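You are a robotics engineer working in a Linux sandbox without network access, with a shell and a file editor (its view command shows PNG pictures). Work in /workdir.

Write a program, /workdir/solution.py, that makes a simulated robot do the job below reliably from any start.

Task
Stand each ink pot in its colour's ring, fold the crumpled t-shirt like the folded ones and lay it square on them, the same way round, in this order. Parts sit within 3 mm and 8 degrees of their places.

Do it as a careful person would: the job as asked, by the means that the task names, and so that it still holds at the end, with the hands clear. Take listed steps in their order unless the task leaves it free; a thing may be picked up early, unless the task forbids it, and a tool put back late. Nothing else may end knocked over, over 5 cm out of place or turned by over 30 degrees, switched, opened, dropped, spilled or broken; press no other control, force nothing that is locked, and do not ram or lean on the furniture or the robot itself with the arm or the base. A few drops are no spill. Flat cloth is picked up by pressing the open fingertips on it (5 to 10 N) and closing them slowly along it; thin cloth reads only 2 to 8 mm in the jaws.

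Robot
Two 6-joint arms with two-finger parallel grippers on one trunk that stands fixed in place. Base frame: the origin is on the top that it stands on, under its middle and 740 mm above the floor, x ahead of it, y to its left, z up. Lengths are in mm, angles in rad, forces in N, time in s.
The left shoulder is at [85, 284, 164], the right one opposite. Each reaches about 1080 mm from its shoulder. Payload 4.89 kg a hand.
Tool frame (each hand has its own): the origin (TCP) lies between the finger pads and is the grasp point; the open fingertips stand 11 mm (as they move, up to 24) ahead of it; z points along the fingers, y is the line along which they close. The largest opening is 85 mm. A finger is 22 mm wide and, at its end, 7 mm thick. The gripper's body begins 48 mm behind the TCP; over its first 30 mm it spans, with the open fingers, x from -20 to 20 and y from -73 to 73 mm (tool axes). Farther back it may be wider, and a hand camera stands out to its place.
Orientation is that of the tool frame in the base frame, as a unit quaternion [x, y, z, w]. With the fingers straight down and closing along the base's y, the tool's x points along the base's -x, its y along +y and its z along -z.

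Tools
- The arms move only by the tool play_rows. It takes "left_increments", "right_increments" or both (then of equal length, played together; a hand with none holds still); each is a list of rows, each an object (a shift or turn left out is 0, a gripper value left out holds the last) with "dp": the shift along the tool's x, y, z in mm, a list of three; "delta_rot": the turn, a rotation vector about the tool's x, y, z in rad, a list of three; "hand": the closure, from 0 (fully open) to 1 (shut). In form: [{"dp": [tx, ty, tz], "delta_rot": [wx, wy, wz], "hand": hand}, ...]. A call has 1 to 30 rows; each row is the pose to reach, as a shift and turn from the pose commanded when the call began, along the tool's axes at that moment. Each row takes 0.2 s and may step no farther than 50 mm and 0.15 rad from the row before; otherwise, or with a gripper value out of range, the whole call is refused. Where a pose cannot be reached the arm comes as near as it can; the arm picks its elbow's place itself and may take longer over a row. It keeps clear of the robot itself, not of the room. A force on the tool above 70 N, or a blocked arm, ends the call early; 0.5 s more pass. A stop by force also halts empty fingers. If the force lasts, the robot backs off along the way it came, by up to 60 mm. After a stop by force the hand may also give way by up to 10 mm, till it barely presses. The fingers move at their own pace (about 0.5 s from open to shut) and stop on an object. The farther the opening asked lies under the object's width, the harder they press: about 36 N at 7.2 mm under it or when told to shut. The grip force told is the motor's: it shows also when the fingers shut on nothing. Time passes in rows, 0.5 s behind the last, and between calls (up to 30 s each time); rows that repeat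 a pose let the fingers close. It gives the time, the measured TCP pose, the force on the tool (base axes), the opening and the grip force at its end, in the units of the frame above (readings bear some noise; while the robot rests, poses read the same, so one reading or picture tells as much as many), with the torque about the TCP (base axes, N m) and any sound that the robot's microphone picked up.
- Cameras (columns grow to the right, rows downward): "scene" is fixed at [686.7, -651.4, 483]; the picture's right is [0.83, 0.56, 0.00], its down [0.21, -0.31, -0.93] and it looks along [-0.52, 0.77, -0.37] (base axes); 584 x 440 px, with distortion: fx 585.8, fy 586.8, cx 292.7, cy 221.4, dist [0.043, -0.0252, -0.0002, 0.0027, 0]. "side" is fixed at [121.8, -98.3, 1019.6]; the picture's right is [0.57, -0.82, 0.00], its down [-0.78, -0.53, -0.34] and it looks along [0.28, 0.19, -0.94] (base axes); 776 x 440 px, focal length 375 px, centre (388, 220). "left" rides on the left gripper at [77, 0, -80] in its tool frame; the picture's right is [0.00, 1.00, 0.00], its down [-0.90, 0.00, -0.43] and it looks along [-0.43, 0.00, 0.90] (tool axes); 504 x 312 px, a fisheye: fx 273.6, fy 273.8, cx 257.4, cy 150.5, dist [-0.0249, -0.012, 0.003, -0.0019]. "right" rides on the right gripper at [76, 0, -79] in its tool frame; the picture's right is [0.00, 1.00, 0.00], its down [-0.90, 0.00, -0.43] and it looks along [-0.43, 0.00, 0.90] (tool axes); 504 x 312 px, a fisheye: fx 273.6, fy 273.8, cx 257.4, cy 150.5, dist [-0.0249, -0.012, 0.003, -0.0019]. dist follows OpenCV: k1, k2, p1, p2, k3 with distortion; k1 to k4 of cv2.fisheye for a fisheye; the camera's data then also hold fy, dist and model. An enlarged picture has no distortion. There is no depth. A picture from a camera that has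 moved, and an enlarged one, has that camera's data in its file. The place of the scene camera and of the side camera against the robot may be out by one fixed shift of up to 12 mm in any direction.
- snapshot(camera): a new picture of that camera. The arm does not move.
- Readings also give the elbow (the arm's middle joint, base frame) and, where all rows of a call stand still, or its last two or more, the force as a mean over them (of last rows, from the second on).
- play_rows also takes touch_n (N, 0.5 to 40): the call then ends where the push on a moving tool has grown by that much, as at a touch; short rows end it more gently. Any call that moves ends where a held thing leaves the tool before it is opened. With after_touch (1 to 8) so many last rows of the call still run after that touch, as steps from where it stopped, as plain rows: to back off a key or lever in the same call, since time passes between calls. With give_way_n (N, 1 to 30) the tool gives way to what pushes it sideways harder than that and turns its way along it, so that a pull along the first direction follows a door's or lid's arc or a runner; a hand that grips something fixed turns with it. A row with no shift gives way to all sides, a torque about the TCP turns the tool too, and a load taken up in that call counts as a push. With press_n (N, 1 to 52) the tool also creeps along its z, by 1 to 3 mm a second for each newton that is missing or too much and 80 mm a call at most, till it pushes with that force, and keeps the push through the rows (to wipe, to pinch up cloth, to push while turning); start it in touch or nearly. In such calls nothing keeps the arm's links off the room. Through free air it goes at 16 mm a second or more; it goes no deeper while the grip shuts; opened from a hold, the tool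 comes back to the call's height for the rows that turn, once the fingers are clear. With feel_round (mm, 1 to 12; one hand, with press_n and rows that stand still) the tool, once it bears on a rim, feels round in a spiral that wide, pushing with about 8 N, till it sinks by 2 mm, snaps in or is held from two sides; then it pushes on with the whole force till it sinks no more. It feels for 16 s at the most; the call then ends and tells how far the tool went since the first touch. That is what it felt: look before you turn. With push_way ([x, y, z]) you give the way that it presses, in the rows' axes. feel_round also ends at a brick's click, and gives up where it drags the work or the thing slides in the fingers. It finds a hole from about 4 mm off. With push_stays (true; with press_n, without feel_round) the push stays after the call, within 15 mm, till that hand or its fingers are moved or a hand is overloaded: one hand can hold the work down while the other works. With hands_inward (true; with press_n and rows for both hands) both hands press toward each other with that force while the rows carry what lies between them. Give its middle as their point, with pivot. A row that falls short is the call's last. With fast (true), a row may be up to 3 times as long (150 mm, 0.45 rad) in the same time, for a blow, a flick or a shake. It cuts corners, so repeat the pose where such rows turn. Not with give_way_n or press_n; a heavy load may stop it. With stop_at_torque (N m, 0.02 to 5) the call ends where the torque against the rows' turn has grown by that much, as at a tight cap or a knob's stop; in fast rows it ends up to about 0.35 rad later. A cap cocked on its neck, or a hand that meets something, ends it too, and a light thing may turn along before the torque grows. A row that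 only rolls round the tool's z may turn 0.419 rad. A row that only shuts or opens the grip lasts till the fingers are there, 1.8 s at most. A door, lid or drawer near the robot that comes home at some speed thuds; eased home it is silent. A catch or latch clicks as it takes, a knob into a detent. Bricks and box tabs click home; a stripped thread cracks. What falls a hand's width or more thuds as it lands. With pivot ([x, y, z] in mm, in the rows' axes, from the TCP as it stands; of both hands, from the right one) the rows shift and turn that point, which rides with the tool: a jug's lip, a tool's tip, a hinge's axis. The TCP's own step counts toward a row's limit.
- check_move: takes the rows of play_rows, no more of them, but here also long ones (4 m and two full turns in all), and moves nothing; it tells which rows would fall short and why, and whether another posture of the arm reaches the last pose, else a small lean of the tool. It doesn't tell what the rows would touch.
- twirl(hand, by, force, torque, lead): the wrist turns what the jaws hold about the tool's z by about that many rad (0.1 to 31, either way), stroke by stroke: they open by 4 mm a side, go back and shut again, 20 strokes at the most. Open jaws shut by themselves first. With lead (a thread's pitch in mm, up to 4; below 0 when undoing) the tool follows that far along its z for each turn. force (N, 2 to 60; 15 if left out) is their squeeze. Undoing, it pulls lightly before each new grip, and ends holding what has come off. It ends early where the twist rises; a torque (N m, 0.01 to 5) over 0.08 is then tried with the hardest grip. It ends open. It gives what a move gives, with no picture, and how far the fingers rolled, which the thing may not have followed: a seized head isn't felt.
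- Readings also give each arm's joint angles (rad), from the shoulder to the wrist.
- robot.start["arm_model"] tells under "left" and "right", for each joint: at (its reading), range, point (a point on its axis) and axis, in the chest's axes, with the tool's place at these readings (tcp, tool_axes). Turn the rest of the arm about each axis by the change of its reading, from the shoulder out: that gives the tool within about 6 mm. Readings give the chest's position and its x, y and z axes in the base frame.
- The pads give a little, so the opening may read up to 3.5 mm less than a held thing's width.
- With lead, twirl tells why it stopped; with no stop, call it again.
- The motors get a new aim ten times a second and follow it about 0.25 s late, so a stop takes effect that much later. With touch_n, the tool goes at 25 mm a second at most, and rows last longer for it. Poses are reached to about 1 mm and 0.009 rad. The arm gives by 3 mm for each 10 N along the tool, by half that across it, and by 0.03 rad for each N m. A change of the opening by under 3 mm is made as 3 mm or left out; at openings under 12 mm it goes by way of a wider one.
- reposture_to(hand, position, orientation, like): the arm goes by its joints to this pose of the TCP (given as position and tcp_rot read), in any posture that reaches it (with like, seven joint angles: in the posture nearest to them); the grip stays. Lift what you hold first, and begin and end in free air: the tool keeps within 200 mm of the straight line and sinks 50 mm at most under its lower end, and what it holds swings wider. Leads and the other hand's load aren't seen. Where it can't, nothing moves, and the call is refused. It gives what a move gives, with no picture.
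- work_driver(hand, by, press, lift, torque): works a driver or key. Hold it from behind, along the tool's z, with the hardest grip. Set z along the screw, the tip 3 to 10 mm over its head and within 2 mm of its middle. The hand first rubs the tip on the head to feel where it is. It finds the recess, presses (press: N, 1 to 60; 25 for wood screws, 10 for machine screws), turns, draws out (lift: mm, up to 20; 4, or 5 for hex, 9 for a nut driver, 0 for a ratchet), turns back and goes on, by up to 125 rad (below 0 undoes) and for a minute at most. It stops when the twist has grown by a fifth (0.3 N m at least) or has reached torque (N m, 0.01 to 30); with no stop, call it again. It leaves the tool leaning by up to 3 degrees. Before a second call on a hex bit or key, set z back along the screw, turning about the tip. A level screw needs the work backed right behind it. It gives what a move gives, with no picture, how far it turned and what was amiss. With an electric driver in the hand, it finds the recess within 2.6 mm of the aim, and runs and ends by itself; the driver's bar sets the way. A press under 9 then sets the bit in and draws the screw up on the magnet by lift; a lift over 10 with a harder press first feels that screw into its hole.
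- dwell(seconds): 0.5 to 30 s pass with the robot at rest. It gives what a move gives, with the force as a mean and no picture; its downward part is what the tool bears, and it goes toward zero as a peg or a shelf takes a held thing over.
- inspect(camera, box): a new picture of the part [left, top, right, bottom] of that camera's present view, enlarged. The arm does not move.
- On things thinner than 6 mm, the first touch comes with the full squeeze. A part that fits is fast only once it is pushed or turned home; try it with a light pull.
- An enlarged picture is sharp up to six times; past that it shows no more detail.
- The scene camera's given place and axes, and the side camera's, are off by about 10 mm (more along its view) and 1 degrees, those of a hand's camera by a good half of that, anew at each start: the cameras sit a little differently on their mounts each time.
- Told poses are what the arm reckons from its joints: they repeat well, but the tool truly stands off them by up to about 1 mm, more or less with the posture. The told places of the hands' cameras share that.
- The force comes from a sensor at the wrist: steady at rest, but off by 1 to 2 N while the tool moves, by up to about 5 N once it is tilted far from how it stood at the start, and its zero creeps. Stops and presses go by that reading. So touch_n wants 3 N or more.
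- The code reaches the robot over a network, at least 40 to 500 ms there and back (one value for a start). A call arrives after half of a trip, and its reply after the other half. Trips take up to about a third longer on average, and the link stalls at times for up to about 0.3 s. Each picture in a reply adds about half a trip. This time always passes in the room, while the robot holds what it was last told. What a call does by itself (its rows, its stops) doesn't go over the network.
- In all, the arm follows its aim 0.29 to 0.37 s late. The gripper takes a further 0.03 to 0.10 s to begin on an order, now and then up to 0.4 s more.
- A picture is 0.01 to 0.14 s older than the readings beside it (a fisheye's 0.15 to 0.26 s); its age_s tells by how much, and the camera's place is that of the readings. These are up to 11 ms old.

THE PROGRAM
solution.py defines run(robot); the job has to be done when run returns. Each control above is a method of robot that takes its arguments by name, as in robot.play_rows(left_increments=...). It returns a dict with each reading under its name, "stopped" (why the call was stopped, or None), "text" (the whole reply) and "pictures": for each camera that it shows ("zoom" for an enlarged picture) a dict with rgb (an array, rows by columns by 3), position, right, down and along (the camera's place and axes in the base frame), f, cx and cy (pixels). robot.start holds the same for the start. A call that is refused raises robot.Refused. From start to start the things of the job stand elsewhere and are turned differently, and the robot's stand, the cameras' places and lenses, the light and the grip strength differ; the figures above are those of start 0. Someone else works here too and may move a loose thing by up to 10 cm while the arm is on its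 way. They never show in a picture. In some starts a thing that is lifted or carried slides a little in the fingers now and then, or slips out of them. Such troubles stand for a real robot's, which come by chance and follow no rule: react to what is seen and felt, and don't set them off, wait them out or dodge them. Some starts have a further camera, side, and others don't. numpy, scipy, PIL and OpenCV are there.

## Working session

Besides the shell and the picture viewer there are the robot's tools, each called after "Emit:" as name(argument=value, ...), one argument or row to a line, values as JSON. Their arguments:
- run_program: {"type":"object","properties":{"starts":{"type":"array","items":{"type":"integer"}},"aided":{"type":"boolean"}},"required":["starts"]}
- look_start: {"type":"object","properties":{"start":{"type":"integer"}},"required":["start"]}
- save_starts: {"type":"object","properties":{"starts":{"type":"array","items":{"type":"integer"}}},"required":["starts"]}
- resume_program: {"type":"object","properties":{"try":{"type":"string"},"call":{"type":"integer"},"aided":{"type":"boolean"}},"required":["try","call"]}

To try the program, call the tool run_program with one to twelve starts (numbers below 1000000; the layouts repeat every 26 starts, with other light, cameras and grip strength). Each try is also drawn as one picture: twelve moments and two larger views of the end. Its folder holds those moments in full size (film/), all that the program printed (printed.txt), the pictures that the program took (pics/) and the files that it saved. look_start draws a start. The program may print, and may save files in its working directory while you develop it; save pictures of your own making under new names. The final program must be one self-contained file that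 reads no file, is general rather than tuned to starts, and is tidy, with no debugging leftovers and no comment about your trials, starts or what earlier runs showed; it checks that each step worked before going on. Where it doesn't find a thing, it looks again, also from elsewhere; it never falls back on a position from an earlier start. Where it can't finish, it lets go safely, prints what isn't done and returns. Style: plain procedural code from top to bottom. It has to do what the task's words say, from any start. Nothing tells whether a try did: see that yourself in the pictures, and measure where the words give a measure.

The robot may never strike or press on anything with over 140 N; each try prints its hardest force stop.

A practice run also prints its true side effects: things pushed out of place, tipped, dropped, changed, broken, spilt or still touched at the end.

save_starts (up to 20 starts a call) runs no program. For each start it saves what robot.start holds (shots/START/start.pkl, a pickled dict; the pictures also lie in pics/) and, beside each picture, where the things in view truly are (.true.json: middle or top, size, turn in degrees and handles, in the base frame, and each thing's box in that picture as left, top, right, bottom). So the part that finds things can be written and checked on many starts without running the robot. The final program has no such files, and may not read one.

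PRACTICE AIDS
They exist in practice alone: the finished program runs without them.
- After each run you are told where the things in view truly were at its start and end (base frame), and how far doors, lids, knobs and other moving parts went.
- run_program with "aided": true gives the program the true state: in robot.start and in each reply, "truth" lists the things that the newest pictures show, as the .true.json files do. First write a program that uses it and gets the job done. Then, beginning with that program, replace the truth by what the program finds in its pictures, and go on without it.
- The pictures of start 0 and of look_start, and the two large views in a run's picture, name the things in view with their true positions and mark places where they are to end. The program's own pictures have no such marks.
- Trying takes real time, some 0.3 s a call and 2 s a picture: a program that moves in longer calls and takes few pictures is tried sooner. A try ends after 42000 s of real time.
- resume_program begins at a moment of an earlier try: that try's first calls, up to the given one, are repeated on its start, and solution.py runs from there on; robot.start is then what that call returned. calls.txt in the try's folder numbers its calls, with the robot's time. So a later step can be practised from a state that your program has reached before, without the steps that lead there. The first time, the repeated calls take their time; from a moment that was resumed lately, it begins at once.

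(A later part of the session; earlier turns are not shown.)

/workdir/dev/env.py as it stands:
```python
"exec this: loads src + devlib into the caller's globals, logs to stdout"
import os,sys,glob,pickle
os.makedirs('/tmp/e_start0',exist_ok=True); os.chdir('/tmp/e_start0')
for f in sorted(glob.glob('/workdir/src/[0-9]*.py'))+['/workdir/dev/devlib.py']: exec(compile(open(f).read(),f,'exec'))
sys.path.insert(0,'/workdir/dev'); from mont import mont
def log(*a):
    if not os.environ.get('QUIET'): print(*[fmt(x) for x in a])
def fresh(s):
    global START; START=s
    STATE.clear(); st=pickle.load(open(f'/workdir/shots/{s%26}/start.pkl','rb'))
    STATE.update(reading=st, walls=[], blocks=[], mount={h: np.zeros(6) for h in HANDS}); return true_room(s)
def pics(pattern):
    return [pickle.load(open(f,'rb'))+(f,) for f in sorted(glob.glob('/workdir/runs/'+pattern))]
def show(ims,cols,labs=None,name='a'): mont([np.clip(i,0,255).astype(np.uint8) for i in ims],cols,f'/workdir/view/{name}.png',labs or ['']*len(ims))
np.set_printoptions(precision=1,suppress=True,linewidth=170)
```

```bash
cd /workdir; for s in 159 161 180 163 173; do echo == $s; grep -nE "BEST|^plan|^packet|^end" runs/039_start$s/log.txt | tail -6 | cut -c1-260; tail -32 runs/039_start$s/log.txt | grep -E "^  #" | cut -c1-220; done; ls runs/039_start159/my | tail -20; ls runs/039_start159/film
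```

```text
== 159
363:plan 0.0 {'left': [[450, 230, 24, 0, 0], [333, 232, 42, 0, 0]], 'right': [[481, -74, 24, 0, 0], [318, -71, 42, 0, 0]]}
378:plan 48.7 {'left': [[174, 224, 27, 0, 30], [306, 230, 44, 0, 10]], 'right': [[138, -67, 24, 0, 0], [307, -70, 42, 0, 0]]}
401:plan 71.9 {'left': [[399, 238, 25, -30, 1], [386, -182, 54, -30, 1]], 'right': [[251, 238, 24, -10, 0], [238, -168, 53, -10, -14]]}
415:packet [-229.2, -98.3] [-2.7, 90.5]
417:plan 109.0 {'left': [[385, 28, 29, -19, 1], [434, 538, 98, 0, 0]], 'right': [[233, 33, 27, 0, 0], [442, 386, 100, -15, 19]]}
433:end [-112.2, -115.4] [106.7, 93.3] [108.5, 90.5]
  #118 t=298.9 real=2510 rows=5  l:[400, 237, 28] e=2 F=[0.5, -1.5, 6.6]  w=3.8 r:[252, 239, 28] e=3 F=[-0.8, -1.6, 7.4]  w=4.5  
  #119 t=302.9 real=2666 rows=16  l:[388, -132, 51] e=3 F=[1.3, 0.1, -0.2]  w=3.8 r:[238, -118, 50] e=4 F=[0.3, 0.7, -0.5]  w=4.5  
  #120 t=304.2 real=2716 rows=1  l:[388, -132, 51] e=0 F=[1.6, -0.2, -0.3]  w=25.9 r:[238, -118, 50] e=0 F=[0.2, 0.7, -0.5]  w=26.2  
  #121 t=306.0 real=2769 rows=4  l:[386, -182, 90] e=1 F=[1.8, -0.1, -0.5]  w=25.9 r:[238, -168, 88] e=0 F=[0.1, 0.4, -1.2]  w=26.2  
  #122 t=312.7 real=2788 rows=29  l:[530, 241, 265] e=3 F=[0.2, 0.5, -0.1]  w=85.0 r:[540, -420, 260] e=1 F=[0.0, 0.1, 0.3]  w=26.2  
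  #123 t=315.4 real=2796 rows=8  l:[354, -71, 282] e=2 F=[0.8, 0.4, -0.5]  w=85.0 r:[540, -420, 261] e=1 F=[0.0, 0.5, 0.0]  w=26.2  
  #125 t=322.8 real=2819 rows=29  l:[539, 373, 236] e=3 F=[0.0, 0.5, 0.3]  w=48.3 r:[235, 34, 78] e=3 F=[0.4, 0.2, 0.2]  w=48.3  
  #126 t=327.8 real=2834 rows=21  l:[385, 27, 81] e=2 F=[1.0, -0.1, -0.1]  w=48.3 r:[233, 32, 77] e=0 F=[0.3, 0.6, -0.2]  w=48.3  
  #128 t=330.6 real=2919 rows=5  l:[385, 28, 32] e=1 F=[0.3, -0.5, 1.9]  w=7.3 r:[234, 33, 31] e=3 F=[0.6, -0.4, 7.1]  w=6.6  
  #129 t=337.2 real=3186 rows=29  l:[245, 426, 296] e=1 F=[0.9, -2.1, -0.4]  w=6.6 r:[196, 279, 296] e=2 F=[0.2, 2.5, -1.0]  w=6.3  
  #130 t=339.0 real=3285 rows=5  l:[199, 527, 298] e=1 F=[1.7, -5.1, -0.2]  w=6.6 r:[200, 376, 297] e=1 F=[-0.7, 5.3, -1.7]  w=6.3  
  #132 t=346.3 real=3609 rows=15  l:[384, 537, 92] e=1 F=[-1.1, -0.6, 0.9]  w=6.3 r:[393, 385, 94] e=1 F=[-0.4, 1.0, 0.2]  w=5.9  
  #133 t=347.5 real=3651 rows=1  l:[384, 537, 92] e=0 F=[-0.1, 0.1, 0.2]  w=33.6 r:[393, 385, 94] e=0 F=[0.1, 0.1, 0.4]  w=34.3  
  #134 t=349.2 real=3687 rows=4  l:[433, 538, 133] e=1 F=[-0.6, 0.2, 0.3]  w=33.6 r:[443, 386, 136] e=1 F=[0.1, 0.1, -0.2]  w=33.9  
  #135 t=354.1 real=3699 rows=19  l:[364, 466, 280] e=2 F=[1.0, -0.1, 0.0]  w=85.0 r:[540, -420, 258] e=3 F=[0.6, -0.1, -0.1]  w=33.9  
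  #137 t=358.2 real=3709 rows=14  l:[316, 333, 159] e=1 F=[-0.7, 0.1, -1.3]  w=85.0 r:[540, -420, 259] e=1 F=[0.0, 0.2, -0.7]  w=33.9  
== 161
352:plan 0.0 {'left': [[453, 289, 24, 0, 0], [334, 290, 42, 0, 0]], 'right': [[481, -15, 24, 0, 0], [327, -14, 42, 0, 0]]}
368:plan 59.5 {'left': [[179, 276, 25, 1, 40], [312, 287, 43, -15, 10]], 'right': [[146, -13, 26, 0, 10], [304, -15, 44, 0, 10]]}
391:plan 101.1 {'left': [[389, 299, 23, -40, 0], [383, -108, 54, -30, 0]], 'right': [[256, 295, 25, -19, 0], [247, -103, 52, 0, 0]]}
406:packet [-228.8, -90.0] [-12.9, 93.1]
408:plan 117.4 {'left': [[391, 92, 29, -19, 0], [433, 640, 98, 0, 0]], 'right': [[239, 96, 27, 0, 0], [438, 483, 100, -1, 30]]}
426:end [-110.1, -108.3] [115.4, 95.6] [109.2, 91.0]
  #118 t=319.1 real=2297 rows=17  l:[381, -58, 51] e=4 F=[0.0, 0.2, 0.3]  w=3.0 r:[246, -58, 49] e=2 F=[0.3, 0.1, -0.2]  w=4.6  
  #119 t=320.4 real=2338 rows=1  l:[381, -58, 51] e=0 F=[0.1, 0.5, 0.3]  w=25.8 r:[246, -58, 49] e=0 F=[0.5, 0.4, 0.1]  w=26.2  
  #120 t=322.0 real=2381 rows=4  l:[384, -109, 90] e=0 F=[0.0, 0.1, -0.5]  w=25.8 r:[247, -104, 86] e=1 F=[0.4, -0.5, -0.6]  w=26.2  
  #121 t=328.8 real=2403 rows=29  l:[510, 584, 261] e=2 F=[0.5, -0.1, -0.1]  w=85.1 r:[496, -513, 224] e=3 F=[0.3, 0.3, 0.0]  w=26.2  
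  #122 t=333.6 real=2416 rows=19  l:[360, -6, 279] e=2 F=[0.3, 0.5, 0.0]  w=85.1 r:[426, -728, 260] e=2 F=[0.4, 0.1, 0.2]  w=26.2  
  #124 t=341.2 real=2439 rows=29  l:[508, 585, 260] e=3 F=[0.1, -0.4, 0.1]  w=48.3 r:[471, -90, 147] e=2 F=[0.1, -0.6, 0.2]  w=48.3  
  #125 t=347.9 real=2457 rows=29  l:[440, 158, 121] e=2 F=[0.6, 0.5, -0.2]  w=48.3 r:[238, 95, 76] e=1 F=[0.4, -0.5, 0.5]  w=48.3  
  #126 t=349.6 real=2461 rows=4  l:[391, 92, 80] e=1 F=[0.1, 0.1, 0.4]  w=48.3 r:[239, 95, 77] e=1 F=[0.5, -0.4, 0.4]  w=48.3  
  #128 t=352.5 real=2540 rows=5  l:[392, 92, 31] e=1 F=[-0.2, 0.6, 1.4]  w=7.2 r:[240, 96, 31] e=3 F=[1.2, -0.8, 5.6]  w=7.6  
  #129 t=360.0 real=2834 rows=29  l:[242, 517, 294] e=4 F=[0.6, -0.7, 0.1]  w=6.8 r:[206, 370, 294] e=2 F=[-0.5, 2.1, -0.4]  w=6.8  
  #130 t=361.9 real=2907 rows=5  l:[196, 629, 298] e=1 F=[0.2, -2.1, 0.9]  w=6.8 r:[206, 476, 296] e=1 F=[-1.4, 3.3, -0.5]  w=7.2  
  #132 t=369.4 real=3237 rows=13  l:[384, 639, 92] e=1 F=[-0.6, -0.8, 0.6]  w=6.8 r:[394, 484, 94] e=2 F=[-0.8, 1.7, 0.1]  w=6.8  
  #133 t=370.6 real=3299 rows=1  l:[384, 639, 92] e=0 F=[0.1, -0.1, 0.4]  w=33.4 r:[394, 484, 94] e=0 F=[-0.6, 0.8, 0.2]  w=33.8  
  #134 t=372.4 real=3363 rows=4  l:[434, 640, 134] e=1 F=[0.6, 0.0, 0.0]  w=33.4 r:[439, 483, 135] e=0 F=[-0.2, 0.5, -0.6]  w=33.8  
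  #135 t=379.9 real=3385 rows=29  l:[365, 569, 275] e=1 F=[0.4, 0.2, -0.1]  w=85.1 r:[464, -701, 257] e=2 F=[0.4, -0.2, 0.1]  w=33.8  
  #136 t=381.9 real=3392 rows=1  l:[363, 565, 281] e=1 F=[-0.1, 0.4, -0.1]  w=85.1 r:[429, -729, 260] e=1 F=[0.2, 0.1, -0.1]  w=33.8  
  #138 t=386.1 real=3407 rows=14  l:[318, 434, 159] e=1 F=[0.3, 0.1, 0.1]  w=85.1 r:[427, -728, 260] e=1 F=[0.5, -0.2, 0.1]  w=33.8  
== 180
363:plan 0.0 {'left': [[450, 311, 24, 0, 0], [361, 311, 39, 0, 0]], 'right': [[493, 15, 24, 0, 0], [345, 15, 39, 0, 0]]}
382:plan 93.8 {'left': [[186, 298, 25, 1, 40], [292, 308, 40, -14, 10]], 'right': [[143, 18, 26, 0, 10], [286, 14, 41, 0, 10]]}
405:plan 93.2 {'left': [[402, 327, 23, -40, 2], [376, -92, 54, -30, 2]], 'right': [[260, 310, 25, -19, 1], [232, -62, 52, 0, 0]]}
420:packet [-233.6, -98.3] [-11.8, 93.4]
422:plan 123.0 {'left': [[393, 121, 29, -19, 1], [434, 639, 98, 0, 0]], 'right': [[241, 125, 27, 0, 0], [438, 483, 100, -1, 30]]}
440:end [-114.5, -125.1] [107.6, 88.5] [108.8, 90.5]
  #127 t=338.5 real=2896 rows=29  l:[510, 585, 258] e=2 F=[0.6, -0.5, -0.1]  w=85.2 r:[508, -436, 210] e=2 F=[-0.5, -0.7, 0.2]  w=25.7  
  #128 t=343.6 real=2910 rows=21  l:[360, 17, 280] e=2 F=[0.8, -0.1, 0.0]  w=85.2 r:[428, -729, 259] e=1 F=[-0.3, -0.5, 1.0]  w=25.7  
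  #130 t=351.2 real=2932 rows=29  l:[510, 585, 258] e=3 F=[0.6, -0.3, 0.5]  w=48.4 r:[498, -96, 151] e=1 F=[-0.1, -0.5, 0.7]  w=48.7  
  #131 t=358.0 real=2952 rows=29  l:[447, 200, 129] e=1 F=[0.7, -0.3, 0.8]  w=48.4 r:[241, 126, 78] e=1 F=[0.4, -0.2, 0.9]  w=48.7  
  #132 t=359.9 real=2958 rows=5  l:[394, 120, 80] e=1 F=[0.7, -1.1, 0.1]  w=48.4 r:[242, 125, 78] e=1 F=[0.1, -0.4, 0.8]  w=48.7  
  #134 t=362.9 real=3046 rows=5  l:[393, 121, 32] e=1 F=[0.0, -0.8, 4.8]  w=6.8 r:[241, 125, 31] e=3 F=[-0.2, -1.0, 9.5]  w=7.1  
  #135 t=369.6 real=3356 rows=29  l:[243, 523, 294] e=4 F=[0.6, -1.6, 1.5]  w=6.5 r:[205, 377, 292] e=3 F=[-0.4, -0.8, -0.2]  w=6.8  
  #136 t=371.5 real=3446 rows=5  l:[199, 631, 297] e=1 F=[1.5, -3.9, 1.7]  w=6.5 r:[207, 478, 294] e=0 F=[-0.5, 1.3, -1.9]  w=6.8  
  #138 t=378.3 real=3719 rows=13  l:[386, 638, 93] e=2 F=[-0.2, -1.6, 0.4]  w=5.9 r:[394, 483, 94] e=1 F=[-1.1, -0.2, 0.8]  w=6.5  
  #139 t=379.6 real=3754 rows=1  l:[386, 638, 93] e=0 F=[0.3, -0.3, 0.1]  w=34.1 r:[394, 483, 94] e=0 F=[-0.8, -1.0, 1.1]  w=34.4  
  #140 t=381.5 real=3799 rows=4  l:[435, 640, 134] e=1 F=[0.1, -0.6, -0.6]  w=34.1 r:[439, 483, 135] e=1 F=[-0.1, -1.0, 1.2]  w=34.4  
  #141 t=388.2 real=3818 rows=29  l:[366, 568, 275] e=1 F=[1.3, -1.3, 0.2]  w=85.2 r:[466, -702, 251] e=4 F=[-0.7, -0.5, 1.0]  w=34.4  
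  #142 t=389.4 real=3822 rows=1  l:[364, 565, 281] e=0 F=[0.6, -1.3, 0.9]  w=85.2 r:[427, -728, 259] e=1 F=[-0.8, 0.0, 0.4]  w=34.4  
  #144 t=393.7 real=3835 rows=14  l:[318, 434, 159] e=0 F=[1.5, 0.6, 0.2]  w=85.2 r:[429, -728, 261] e=2 F=[-0.5, -0.4, 0.8]  w=34.4  
  #146 t=395.5 real=3841 rows=1  l:[318, 433, 159] e=0 F=[1.5, 0.6, 0.6]  w=60.5 r:[429, -728, 261] e=0 F=[-0.7, -0.5, 0.7]  w=60.5  
  #147 t=396.6 real=3844 rows=1  l:[318, 433, 159] e=0 F=[1.4, 0.6, 0.2]  w=60.5 r:[429, -728, 261] e=0 F=[-0.6, -0.6, 0.8]  w=60.5  
== 163
395:plan 60.7 {'right': [[170, -15, 26, 2, 10], [278, -33, 44, 2, 10]], 'left': [[175, 271, 25, 6, 40], [345, 257, 43, -13, 12]]}
411:plan 0.0 {'right': [[434, -56, 24, 0, 0], [310, -35, 42, 0, 0]], 'left': [[524, 230, 24, 0, 0], [343, 260, 42, 0, 0]]}
433:plan 40.7 {'left': [[236, -30, 24, 10, -2], [306, 356, 50, -4, 30]], 'right': [[372, -54, 25, -19, 3], [437, 349, 54, -19, 3]]}
447:packet [-223.9, -87.4] [-0.7, 95.0]
449:plan 143.6 {'left': [[263, 177, 29, -10, 2], [485, 690, 98, 0, 0]], 'right': [[413, 150, 29, -30, 5], [482, 530, 98, 14, 39]]}
464:end [-114.9, -95.9] [115.6, 88.6] [108.6, 90.6]
  #121 t=295.9 real=2512 rows=5  l:[237, -31, 28] e=3 F=[0.2, 1.1, 5.7]  w=6.1 r:[372, -54, 28] e=2 F=[0.4, -0.1, 4.5]  w=4.5  
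  #122 t=300.0 real=2666 rows=17  l:[298, 306, 48] e=3 F=[0.9, 0.3, 0.2]  w=5.6 r:[429, 300, 51] e=4 F=[0.1, -0.9, 0.9]  w=4.5  
  #123 t=301.2 real=2710 rows=1  l:[298, 306, 48] e=0 F=[0.7, 0.6, 0.4]  w=25.6 r:[428, 300, 50] e=0 F=[0.1, -0.8, 0.7]  w=26.4  
  #124 t=302.8 real=2762 rows=4  l:[306, 356, 85] e=0 F=[1.2, 1.0, -1.2]  w=25.6 r:[436, 349, 89] e=1 F=[-0.3, -0.6, 0.5]  w=26.4  
  #125 t=309.4 real=2787 rows=29  l:[394, 253, 274] e=1 F=[0.7, -0.5, 0.4]  w=85.1 r:[456, -713, 253] e=2 F=[0.3, -0.2, 0.6]  w=26.4  
  #126 t=311.3 real=2793 rows=1  l:[396, 250, 280] e=1 F=[0.4, -0.3, 0.9]  w=85.1 r:[428, -728, 260] e=1 F=[0.0, -0.3, 0.2]  w=26.4  
  #128 t=318.0 real=2814 rows=27  l:[264, 176, 79] e=1 F=[0.4, -0.2, 1.1]  w=48.3 r:[416, 149, 77] e=3 F=[-0.1, -0.8, 0.8]  w=48.3  
  #130 t=320.6 real=2906 rows=5  l:[264, 176, 32] e=2 F=[2.0, 1.4, 7.5]  w=8.0 r:[414, 150, 31] e=0 F=[-0.3, -0.8, 2.0]  w=6.1  
  #131 t=327.0 real=3159 rows=28  l:[244, 688, 293] e=4 F=[0.3, -1.6, 0.2]  w=7.7 r:[251, 528, 296] e=2 F=[0.1, 2.2, 1.3]  w=5.6  
  #133 t=333.6 real=3491 rows=13  l:[435, 689, 91] e=1 F=[-0.3, -1.0, 1.0]  w=7.7 r:[438, 529, 94] e=1 F=[-0.3, 2.6, 1.8]  w=5.1  
  #134 t=334.8 real=3540 rows=1  l:[435, 689, 91] e=0 F=[0.1, -0.4, 0.8]  w=34.4 r:[438, 529, 94] e=0 F=[-0.2, 2.1, 1.8]  w=33.9  
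  #135 t=336.4 real=3594 rows=4  l:[486, 691, 133] e=0 F=[0.1, -0.1, 0.0]  w=34.4 r:[482, 530, 132] e=1 F=[0.1, 2.3, 1.0]  w=33.9  
  #136 t=343.0 real=3613 rows=29  l:[419, 622, 271] e=0 F=[0.5, -0.1, 0.6]  w=85.1 r:[497, -672, 247] e=5 F=[0.1, -0.1, 0.2]  w=33.9  
  #137 t=344.2 real=3616 rows=2  l:[414, 617, 280] e=0 F=[0.8, -0.8, 0.3]  w=85.1 r:[428, -728, 260] e=0 F=[0.0, 0.0, 0.6]  w=33.9  
  #139 t=348.0 real=3629 rows=14  l:[366, 486, 160] e=1 F=[1.2, 0.2, -0.5]  w=85.1 r:[428, -728, 260] e=1 F=[0.4, -0.2, -0.1]  w=33.9  
== 173
397:plan 78.6 {'right': [[164, -18, 26, 2, 10], [277, -39, 44, 2, 10]], 'left': [[175, 276, 25, 8, 40], [357, 254, 43, -13, 12]]}
413:plan 0.0 {'right': [[433, -64, 24, 0, 0], [311, -40, 42, 0, 0]], 'left': [[527, 224, 24, 0, 0], [358, 256, 42, 0, 0]]}
435:plan 47.8 {'left': [[221, -35, 24, 10, -2], [308, 384, 51, -3, -14]], 'right': [[371, -63, 24, -10, 2], [452, 341, 53, -6, 16]]}
448:packet [-228.0, -97.1] [-4.8, 94.7]
450:plan 137.8 {'left': [[272, 171, 29, -10, 2], [484, 690, 98, 0, 0]], 'right': [[422, 144, 29, -30, 5], [487, 529, 99, -1, 40]]}
466:end [-120.3, -105.1] [115.4, 87.1] [108.6, 90.5]
  #124 t=334.0 real=2768 rows=5  l:[222, -34, 27] e=2 F=[-0.5, 0.5, 5.4]  w=4.1 r:[372, -62, 28] e=3 F=[0.1, 0.8, 5.9]  w=3.6  
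  #125 t=338.2 real=2931 rows=17  l:[302, 334, 51] e=2 F=[-0.5, -0.8, 1.0]  w=4.1 r:[446, 290, 52] e=2 F=[0.7, -1.2, 0.0]  w=3.6  
  #126 t=339.5 real=2975 rows=1  l:[302, 334, 51] e=0 F=[-0.1, -0.6, 0.4]  w=26.0 r:[446, 290, 52] e=0 F=[1.0, -1.0, 0.0]  w=25.6  
  #127 t=341.2 real=3020 rows=4  l:[309, 384, 86] e=1 F=[0.3, 0.5, -0.5]  w=26.0 r:[452, 341, 88] e=1 F=[0.8, -0.8, -0.5]  w=25.6  
  #128 t=348.0 real=3051 rows=29  l:[405, 244, 281] e=2 F=[-0.3, 0.0, -0.8]  w=85.3 r:[426, -728, 258] e=2 F=[0.2, -0.1, -0.5]  w=25.6  
  #130 t=355.0 real=3074 rows=27  l:[271, 172, 79] e=1 F=[-0.4, -1.3, -0.4]  w=48.0 r:[427, 144, 78] e=5 F=[1.5, -0.9, -0.4]  w=48.4  
  #132 t=358.0 real=3163 rows=5  l:[273, 171, 32] e=2 F=[0.7, -0.1, 5.9]  w=8.8 r:[422, 143, 32] e=2 F=[0.9, -1.2, 3.9]  w=6.4  
  #133 t=364.6 real=3500 rows=29  l:[241, 659, 295] e=3 F=[0.0, -2.0, -0.2]  w=8.0 r:[264, 502, 295] e=2 F=[2.0, -0.5, -0.4]  w=5.6  
  #134 t=365.8 real=3548 rows=1  l:[242, 686, 297] e=1 F=[0.1, -2.2, -0.7]  w=8.0 r:[250, 527, 298] e=1 F=[2.0, -0.1, -0.9]  w=5.6  
  #136 t=372.6 real=3793 rows=13  l:[435, 688, 92] e=1 F=[-0.2, -1.1, 0.0]  w=8.0 r:[437, 527, 92] e=1 F=[0.6, -0.3, 0.0]  w=5.6  
  #137 t=374.2 real=3847 rows=1  l:[434, 688, 92] e=0 F=[0.2, 0.0, -0.6]  w=34.0 r:[436, 527, 92] e=0 F=[0.9, -1.6, -0.2]  w=34.4  
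  #138 t=375.9 real=3885 rows=4  l:[485, 690, 134] e=1 F=[-0.5, -1.0, -0.2]  w=34.0 r:[487, 528, 133] e=1 F=[1.0, -1.2, 0.3]  w=34.4  
  #139 t=383.5 real=3902 rows=29  l:[418, 622, 271] e=1 F=[0.2, -0.5, -0.4]  w=85.3 r:[504, -672, 252] e=5 F=[0.3, -0.2, 0.0]  w=34.4  
  #140 t=384.7 real=3906 rows=2  l:[413, 616, 281] e=0 F=[-0.2, -0.3, -0.2]  w=85.3 r:[428, -728, 260] e=1 F=[-0.5, -0.2, -0.3]  w=34.4  
  #142 t=389.8 real=3918 rows=14  l:[366, 484, 160] e=0 F=[-0.7, -0.8, -1.3]  w=85.3 r:[428, -729, 260] e=0 F=[-0.1, 0.4, -0.6]  w=34.4  
034_side.pkl
034_side.png
035_side.pkl
035_side.png
035_side_o.jpg
036_pile.pkl
036_pile.png
036_pile_o.jpg
037_half.pkl
037_half.png
038_half.pkl
038_half.png
038_half_o.jpg
039_packet.pkl
039_packet.png
040_end.pkl
040_end.png
040_end_o.jpg
041_endside.pkl
041_endside.png
00_0s.png
01_23s.png
02_49s.png
03_72s.png
04_91s.png
05_114s.png
06_127s.png
07_154s.png
08_213s.png
09_252s.png
10_303s.png
11_359s.png
```

```bash
cd /workdir; cat dev/b39.py; cat dev/stages2.py; cat dev/ends.py
```

```text
DEVOPT['end'] = True
DEVOPT['open'] = int(START in (156, 160, 162, 169))
DEVOPT['sweep'] = START not in (160, 169, 174, 180)
"stages2.py RUN STARTS: strip, half-folded packet and end, all rectified"
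import os,re; os.environ['QUIET']='1'
exec(open('/workdir/dev/env.py').read())
ims=[];labs=[]
def norm(im): return np.clip(im*190/np.percentile(im[im.shape[0]//5:im.shape[0]//2,im.shape[1]//3:-im.shape[1]//3],70),0,255).astype(np.uint8)
for s in sys.argv[2:]:
    run=f'/workdir/runs/{sys.argv[1]}_start{s}'; L=open(run+'/log.txt').read().split('\n'); T=fresh(int(s))
    F=[np.array(eval(l[6:l.index(']')+1])) for l in L if l.startswith('frame [')][-1]
    names=[f[:-6] for f in sorted(glob.glob(run+'/my/*_o.jpg'))]
    get=lambda k: pickle.load(open([n for n in names if n.endswith(k)][-1]+'.pkl','rb'))[0]
    vs=np.arange(140,-140,-1.4)
    a=norm(plan_view(get('side'),F,np.arange(30,-460,-1.4),vs,5.)[0])
    b=norm(plan_view(get('half'),F,np.arange(30,-250,-1.4),vs,10.)[0])
    c=norm(plan_view(get('end'),frame(place(T,362,615),T[2]+181),np.arange(140,-140,-1.4),vs,50.)[0])
    for im in (a,b,c):
        for v in (-94.5,0,94.5): im[::4,int((140-v)/1.4)]=(255,0,0)
    im=np.zeros((400,400,3),np.uint8); im[:350,:200]=a; im[:200,200:]=b; im[200:,200:]=c
    ims.append(im); labs.append(s)
show(ims,3,labs)
"ends.py RUN [STARTS]: last top view (rectified in the pile frame) and side view of each try"
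import os; os.environ['QUIET']='1'
exec(open('/workdir/dev/env.py').read())
ims=[];labs=[]
runs=[f'/workdir/runs/{sys.argv[1]}_start{s}' for s in sys.argv[2:]] or sorted(glob.glob(f'/workdir/runs/{sys.argv[1]}_start*'))
for run in runs:
    s=int(run.split('start')[-1]); T=fresh(s); E=sorted(glob.glob(run+'/my/*_end.pkl'))
    if not E: continue
    p=pickle.load(open(E[-1],'rb'))[0]; F=frame(place(T,362,615),T[2]+181); us=np.arange(150,-150,-1.)
    im=plan_view(p,F,us,us,50.)[0]; im=np.clip(im*190/np.percentile(im[100:200,100:200],70),0,255).astype(np.uint8)
    for v in (-94.5,0,94.5): im[::4,int(150-v)]=(255,0,0)
    for u in (-114.5,114.5): im[int(150-u),::4]=(255,0,0)
    ims.append(im); labs.append(str(s))
    if os.environ.get('SIDE'):
        S=sorted(glob.glob(run+'/my/*_endside.png')); ims.append(cv2.resize(cv2.imread(S[-1])[:,:,::-1],(300,300)) if S else 0*im); labs.append('')
show(ims,4,labs)
```

```bash
cd /workdir; export OMP_NUM_THREADS=1; SIDE=1 python3 dev/ends.py 039 159 161 180 163 173 174 175 179; cp view/a.png view/e.png; python3 - <<'E'
import cv2,numpy as np
ims=[]
for s in (159,161,180,163,173,179):
    import glob
    f=sorted(glob.glob(f'/workdir/runs/039_start{s}/my/*_endside.png'))
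    im=cv2.imread(f[-1]); print(im.shape); ims.append(cv2.resize(im,(580,420)))
cv2.imwrite('/workdir/view/b.png',np.vstack([np.hstack(ims[i:i+2]) for i in (0,2,4)]))
E
```

```text
(504, 504, 3)
(504, 504, 3)
(504, 504, 3)
(504, 504, 3)
(504, 504, 3)
(504, 504, 3)
```

View /workdir/view/e.png

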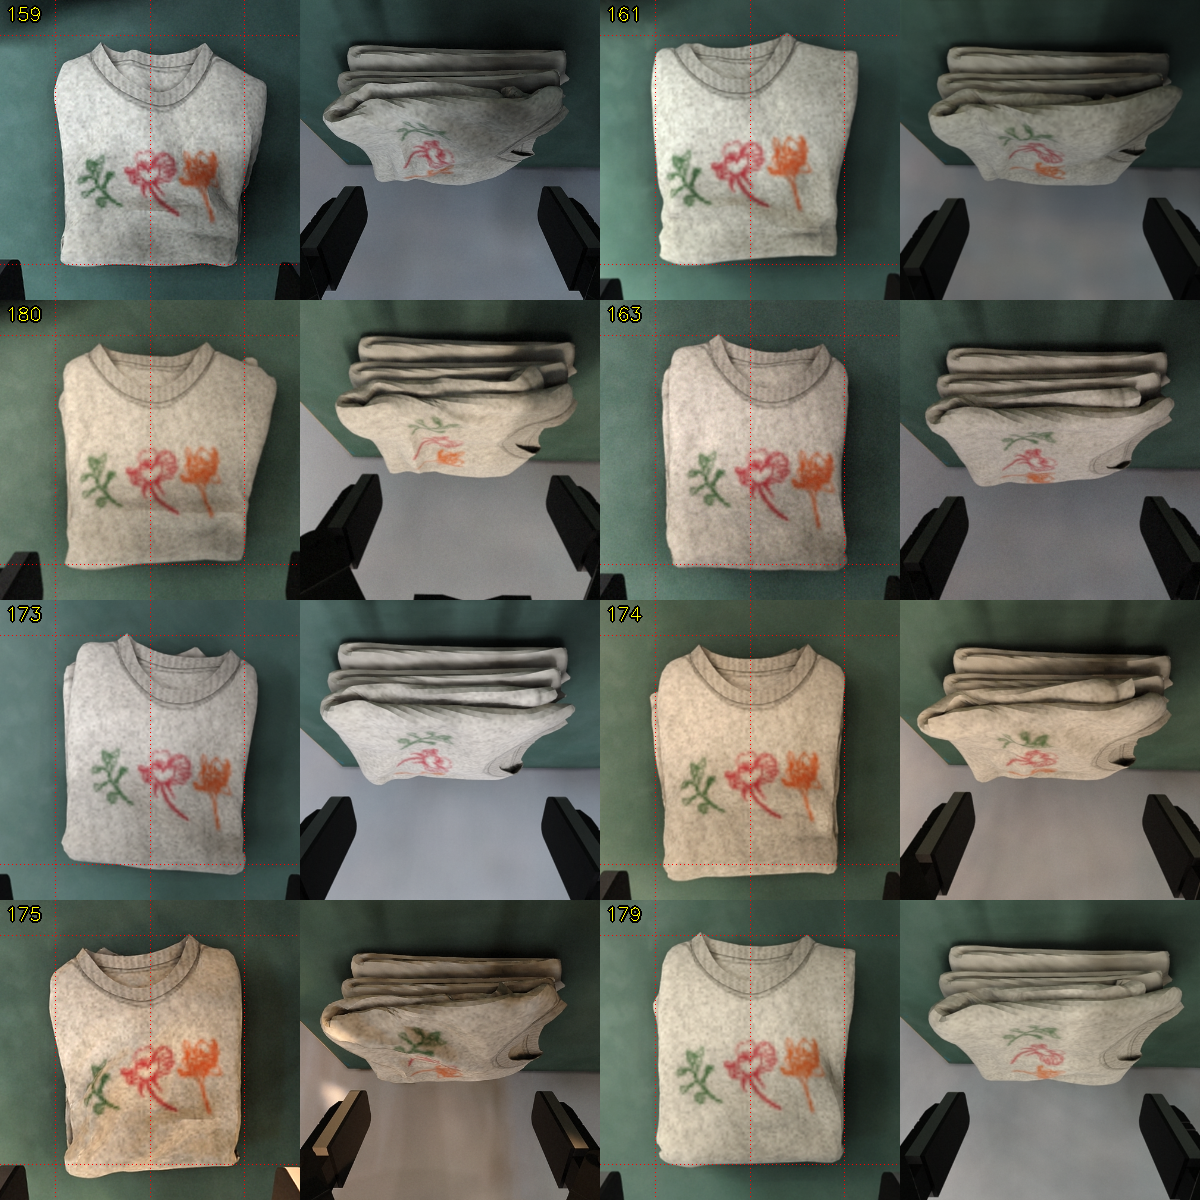

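View /workdir/view/b.png

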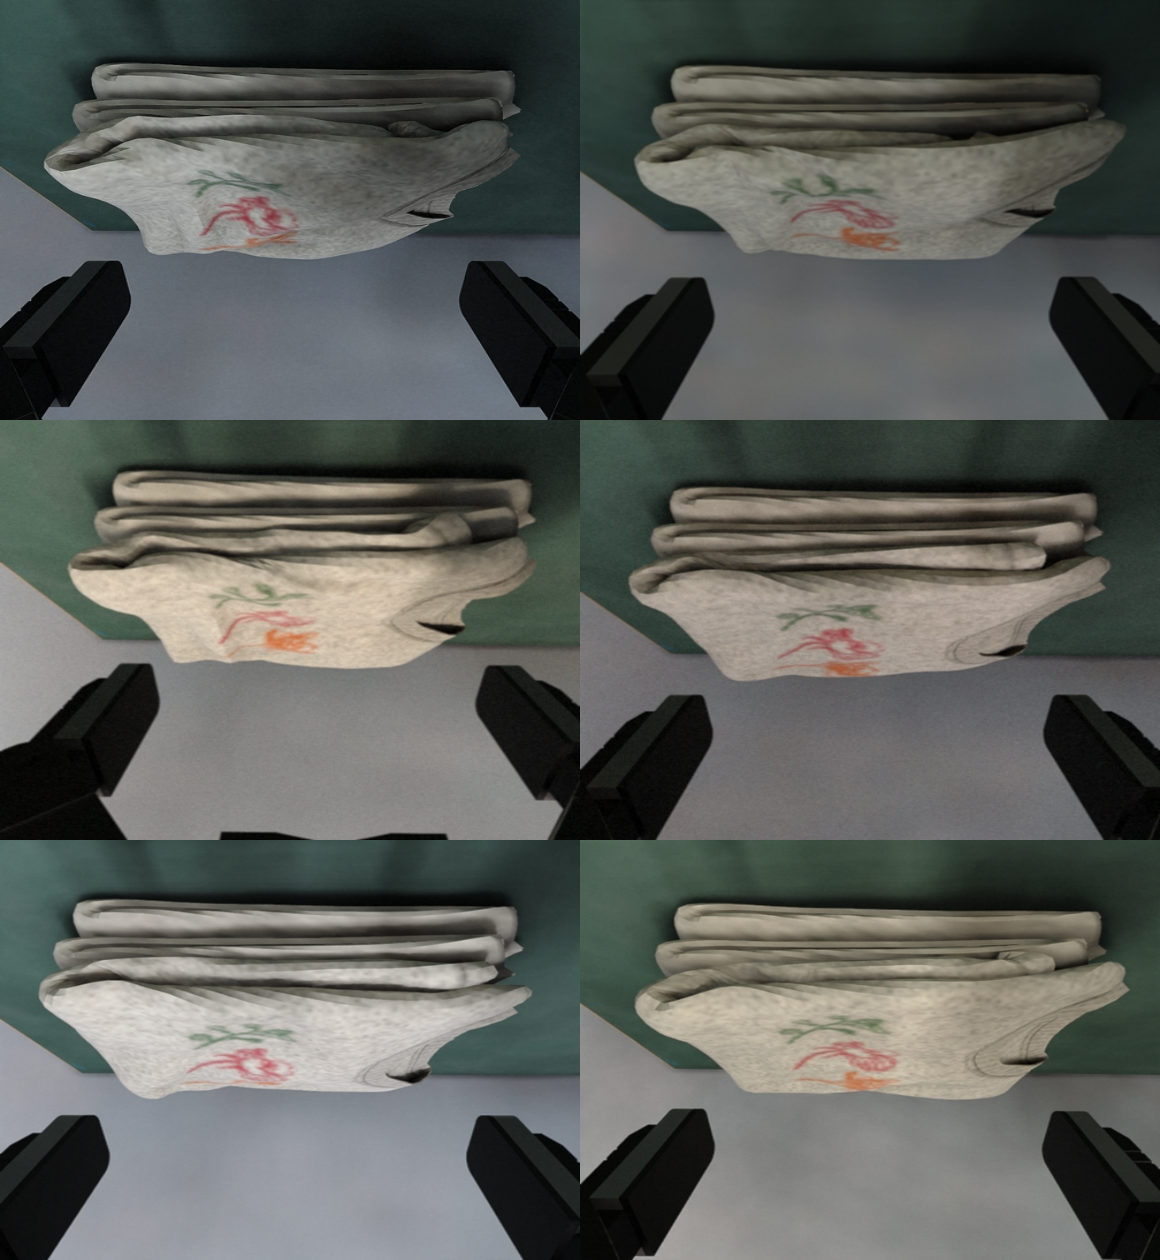

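```bash
cd /workdir; for s in 159 161 180 163 173 174 175 179; do echo == $s; grep -E "^frame|^holds" runs/039_start$s/log.txt | tail -6 | cut -c1-260; done; export OMP_NUM_THREADS=1; python3 dev/stages2.py 039 159 161 180 163 173 179
```

```text
== 159
frame [304.6, -181.2, -90.9] hem -431.3 tips [[-0.9, 50.9], [0.9, -51.9]] edges [[-144.8, 123.7], [-186.3, 188.8], [-162.3, 164.7], [-159.5, 160.1], [-158.0, 154.2]]
holds [[-413.7, 152.2], [-110.0, 188.7]]
frame [314.1, -180.0, -90.8] hem -431.9 tips [[-0.0, 51.0], [0.0, -50.1]] edges [[-150.1, 87.0], [-188.5, 89.2], [-161.4, 90.7], [-159.9, 93.7], [-159.7, 89.4]]
holds [[-414.3, 159.9], [-110.0, 191.7]]
frame [302.6, -180.5, -91.8] hem -440.8 tips [[-0.8, 50.2], [0.8, -50.3]] edges [[-88.3, 88.9], [-87.1, 88.6], [-87.2, 88.5], [-91.7, 91.5], [-87.0, 87.2]]
frame [302.6, -180.5, -91.8] hem -440.8 tips [[-0.8, 50.3], [0.8, -50.2]] edges [[-88.3, 88.9], [-87.1, 88.6], [-87.2, 88.5], [-91.7, 91.5], [-87.0, 87.2]]
== 161
frame [309.4, -123.4, -90.5] hem -432.4 tips [[0.3, 51.2], [-0.3, -52.1]] edges [[-143.3, 126.7], [-184.4, 184.7], [-159.8, 164.3], [-160.7, 160.4], [-157.0, 155.0]]
holds [[-413.2, 153.4], [-110.0, 184.6]]
frame [317.3, -120.9, -90.8] hem -431.8 tips [[0.0, 51.7], [-0.0, -51.2]] edges [[-148.5, 88.6], [-186.8, 89.3], [-161.1, 89.5], [-160.9, 88.2], [-159.0, 79.6]]
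holds [[-411.6, 157.9], [-110.0, 186.9]]
frame [308.5, -116.1, -90.2] hem -431.2 tips [[-0.3, 51.0], [0.3, -51.4]] edges [[-85.5, 88.6], [-85.7, 88.3], [-84.7, 87.8], [-86.6, 85.9], [-78.0, 78.0]]
frame [308.5, -116.1, -90.2] hem -431.2 tips [[-0.3, 51.0], [0.3, -51.5]] edges [[-85.5, 88.5], [-85.7, 88.3], [-84.7, 87.8], [-86.6, 85.9], [-78.0, 78.0]]
== 180
frame [313.2, -94.9, -89.9] hem -425.8 tips [[-0.7, 50.6], [0.7, -51.9]] edges [[-140.6, 124.9], [-185.6, 190.9], [-159.9, 165.6], [-158.3, 158.2], [-155.1, 144.9]]
holds [[-405.8, 150.9], [-110.0, 194.0]]
frame [316.7, -93.1, -91.7] hem -429.9 tips [[-1.6, 50.8], [1.5, -49.4]] edges [[-150.2, 94.5], [-188.0, 94.3], [-162.5, 94.3], [-161.0, 95.8], [-157.7, 88.6]]
holds [[-404.4, 156.7], [-110.0, 191.4]]
frame [303.5, -89.8, -93.0] hem -431.3 tips [[-1.1, 51.1], [1.2, -52.7]] edges [[-88.8, 94.6], [-87.3, 93.1], [-86.3, 91.2], [-88.1, 89.2], [-88.3, 80.2]]
frame [303.5, -89.8, -93.0] hem -431.3 tips [[-1.2, 51.2], [1.2, -52.5]] edges [[-88.7, 94.9], [-87.2, 93.3], [-86.3, 91.1], [-88.3, 89.0], [-88.6, 79.9]]
== 163
frame [368.5, 368.5, 80.8] hem -425.6 tips [[-1.1, 49.9], [1.1, -50.7]] edges [[-150.3, 132.6], [-190.5, 183.3], [-162.8, 165.9], [-162.0, 163.3], [-160.2, 152.0]]
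holds [[-406.6, 148.7], [-110.0, 189.1]]
frame [359.4, 369.0, 80.6] hem -431.5 tips [[-0.9, 51.3], [0.9, -50.0]] edges [[-152.0, 85.9], [-195.3, 87.7], [-162.4, 89.4], [-160.0, 92.5], [-157.9, 78.4]]
holds [[-407.1, 156.5], [-110.0, 199.3]]
frame [365.9, 366.8, 80.9] hem -432.3 tips [[-0.3, 49.2], [0.3, -49.3]] edges [[-89.1, 85.0], [-88.7, 85.9], [-88.1, 87.4], [-89.0, 90.5], [-79.1, 76.5]]
frame [366.0, 366.8, 80.9] hem -432.5 tips [[-0.3, 49.3], [0.3, -49.2]] edges [[-89.1, 85.0], [-88.7, 85.9], [-88.2, 87.4], [-89.1, 90.4], [-79.2, 76.3]]
== 173
frame [377.8, 366.5, 79.1] hem -427.0 tips [[-0.6, 49.8], [0.6, -51.7]] edges [[-142.9, 130.7], [-193.6, 196.2], [-159.2, 166.4], [-160.5, 161.0], [-156.2, 152.1]]
holds [[-413.6, 151.8], [-110.0, 196.6]]
frame [370.8, 366.0, 79.1] hem -434.3 tips [[-1.5, 51.4], [1.5, -51.1]] edges [[-150.2, 83.9], [-196.0, 88.2], [-160.3, 90.0], [-161.1, 94.8], [-157.3, 94.8]]
holds [[-410.0, 156.5], [-110.0, 194.2]]
frame [379.2, 363.9, 78.7] hem -438.4 tips [[-1.9, 50.8], [1.9, -50.0]] edges [[-91.8, 82.4], [-91.7, 87.4], [-92.2, 89.3], [-92.4, 90.5], [-88.2, 90.0]]
frame [379.2, 363.9, 78.7] hem -438.4 tips [[-1.9, 50.8], [1.9, -50.0]] edges [[-91.8, 82.3], [-91.8, 87.4], [-92.3, 89.2], [-92.5, 90.5], [-88.3, 90.0]]
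== 174
frame [384.5, 367.2, 78.5] hem -431.8 tips [[-0.2, 50.6], [0.4, -52.6]] edges [[-144.9, 135.4], [-189.1, 193.6], [-163.1, 166.3], [-160.4, 161.8], [-158.2, 154.2]]
holds [[-415.3, 152.2], [-110.0, 197.7]]
frame [376.9, 366.0, 78.5] hem -434.7 tips [[0.1, 53.2], [-0.1, -51.5]] edges [[-144.7, 85.0], [-190.5, 86.6], [-163.6, 89.7], [-161.0, 95.8], [-157.2, 95.8]]
holds [[-416.3, 158.8], [-110.0, 196.5]]
frame [389.2, 363.6, 77.9] hem -441.9 tips [[-0.5, 52.4], [0.5, -51.7]] edges [[-91.2, 83.1], [-91.7, 85.1], [-92.2, 88.1], [-93.1, 93.1], [-90.3, 90.7]]
frame [389.2, 363.6, 77.9] hem -441.9 tips [[-0.5, 52.4], [0.5, -51.7]] edges [[-91.2, 83.1], [-91.7, 85.1], [-92.2, 88.1], [-93.2, 93.4], [-90.3, 90.9]]
== 175
holds [[-415.6, 153.3], [-110.0, 192.4]]
frame [371.6, 369.0, 79.2] hem -441.3 tips [[-0.7, 51.6], [0.7, -50.7]] edges [[-145.9, 90.0], [-193.3, 92.1], [-162.3, 93.9], [-160.9, 95.1], [-159.1, 93.3]]
holds [[-417.6, 155.1], [-110.0, 191.8]]
frame [382.4, 366.0, 78.2] hem -443.1 tips [[-1.4, 50.6], [1.5, -51.7]] edges [[-93.4, 89.3], [-93.8, 90.1], [-90.3, 90.1], [-87.7, 89.1], [-85.9, 84.4]]
frame [382.4, 366.0, 78.2] hem -443.1 tips [[-1.5, 51.1], [1.5, -51.2]] edges [[-93.0, 89.7], [-93.5, 90.4], [-90.2, 90.2], [-87.8, 89.1], [-86.1, 84.2]]
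frame [382.3, 365.7, 78.2] hem -441.5 tips [[-1.6, 51.1], [1.6, -51.3]] edges [[-92.8, 89.9], [-93.1, 91.1], [-90.2, 90.7], [-87.6, 89.8], [-85.5, 84.0]]
== 179
frame [354.5, 315.0, 89.5] hem -435.0 tips [[-0.5, 51.2], [0.5, -52.2]] edges [[-143.9, 129.1], [-186.5, 194.5], [-161.9, 165.2], [-159.8, 162.7], [-159.2, 155.9]]
holds [[-421.3, 154.2], [-110.0, 194.5]]
frame [347.4, 311.2, 89.1] hem -437.0 tips [[-0.7, 52.1], [0.7, -51.4]] edges [[-144.3, 91.3], [-188.8, 91.8], [-161.9, 91.7], [-160.5, 91.6], [-159.0, 88.6]]
holds [[-414.0, 160.9], [-110.0, 191.9]]
frame [358.0, 310.5, 89.0] hem -439.5 tips [[-0.9, 51.0], [0.9, -51.4]] edges [[-90.7, 90.9], [-90.2, 89.9], [-88.9, 91.2], [-90.6, 91.0], [-89.2, 87.9]]
frame [358.0, 310.5, 89.0] hem -439.5 tips [[-0.9, 51.0], [0.9, -51.4]] edges [[-90.7, 90.9], [-90.2, 89.9], [-88.9, 91.2], [-90.6, 91.0], [-89.2, 87.9]]
```

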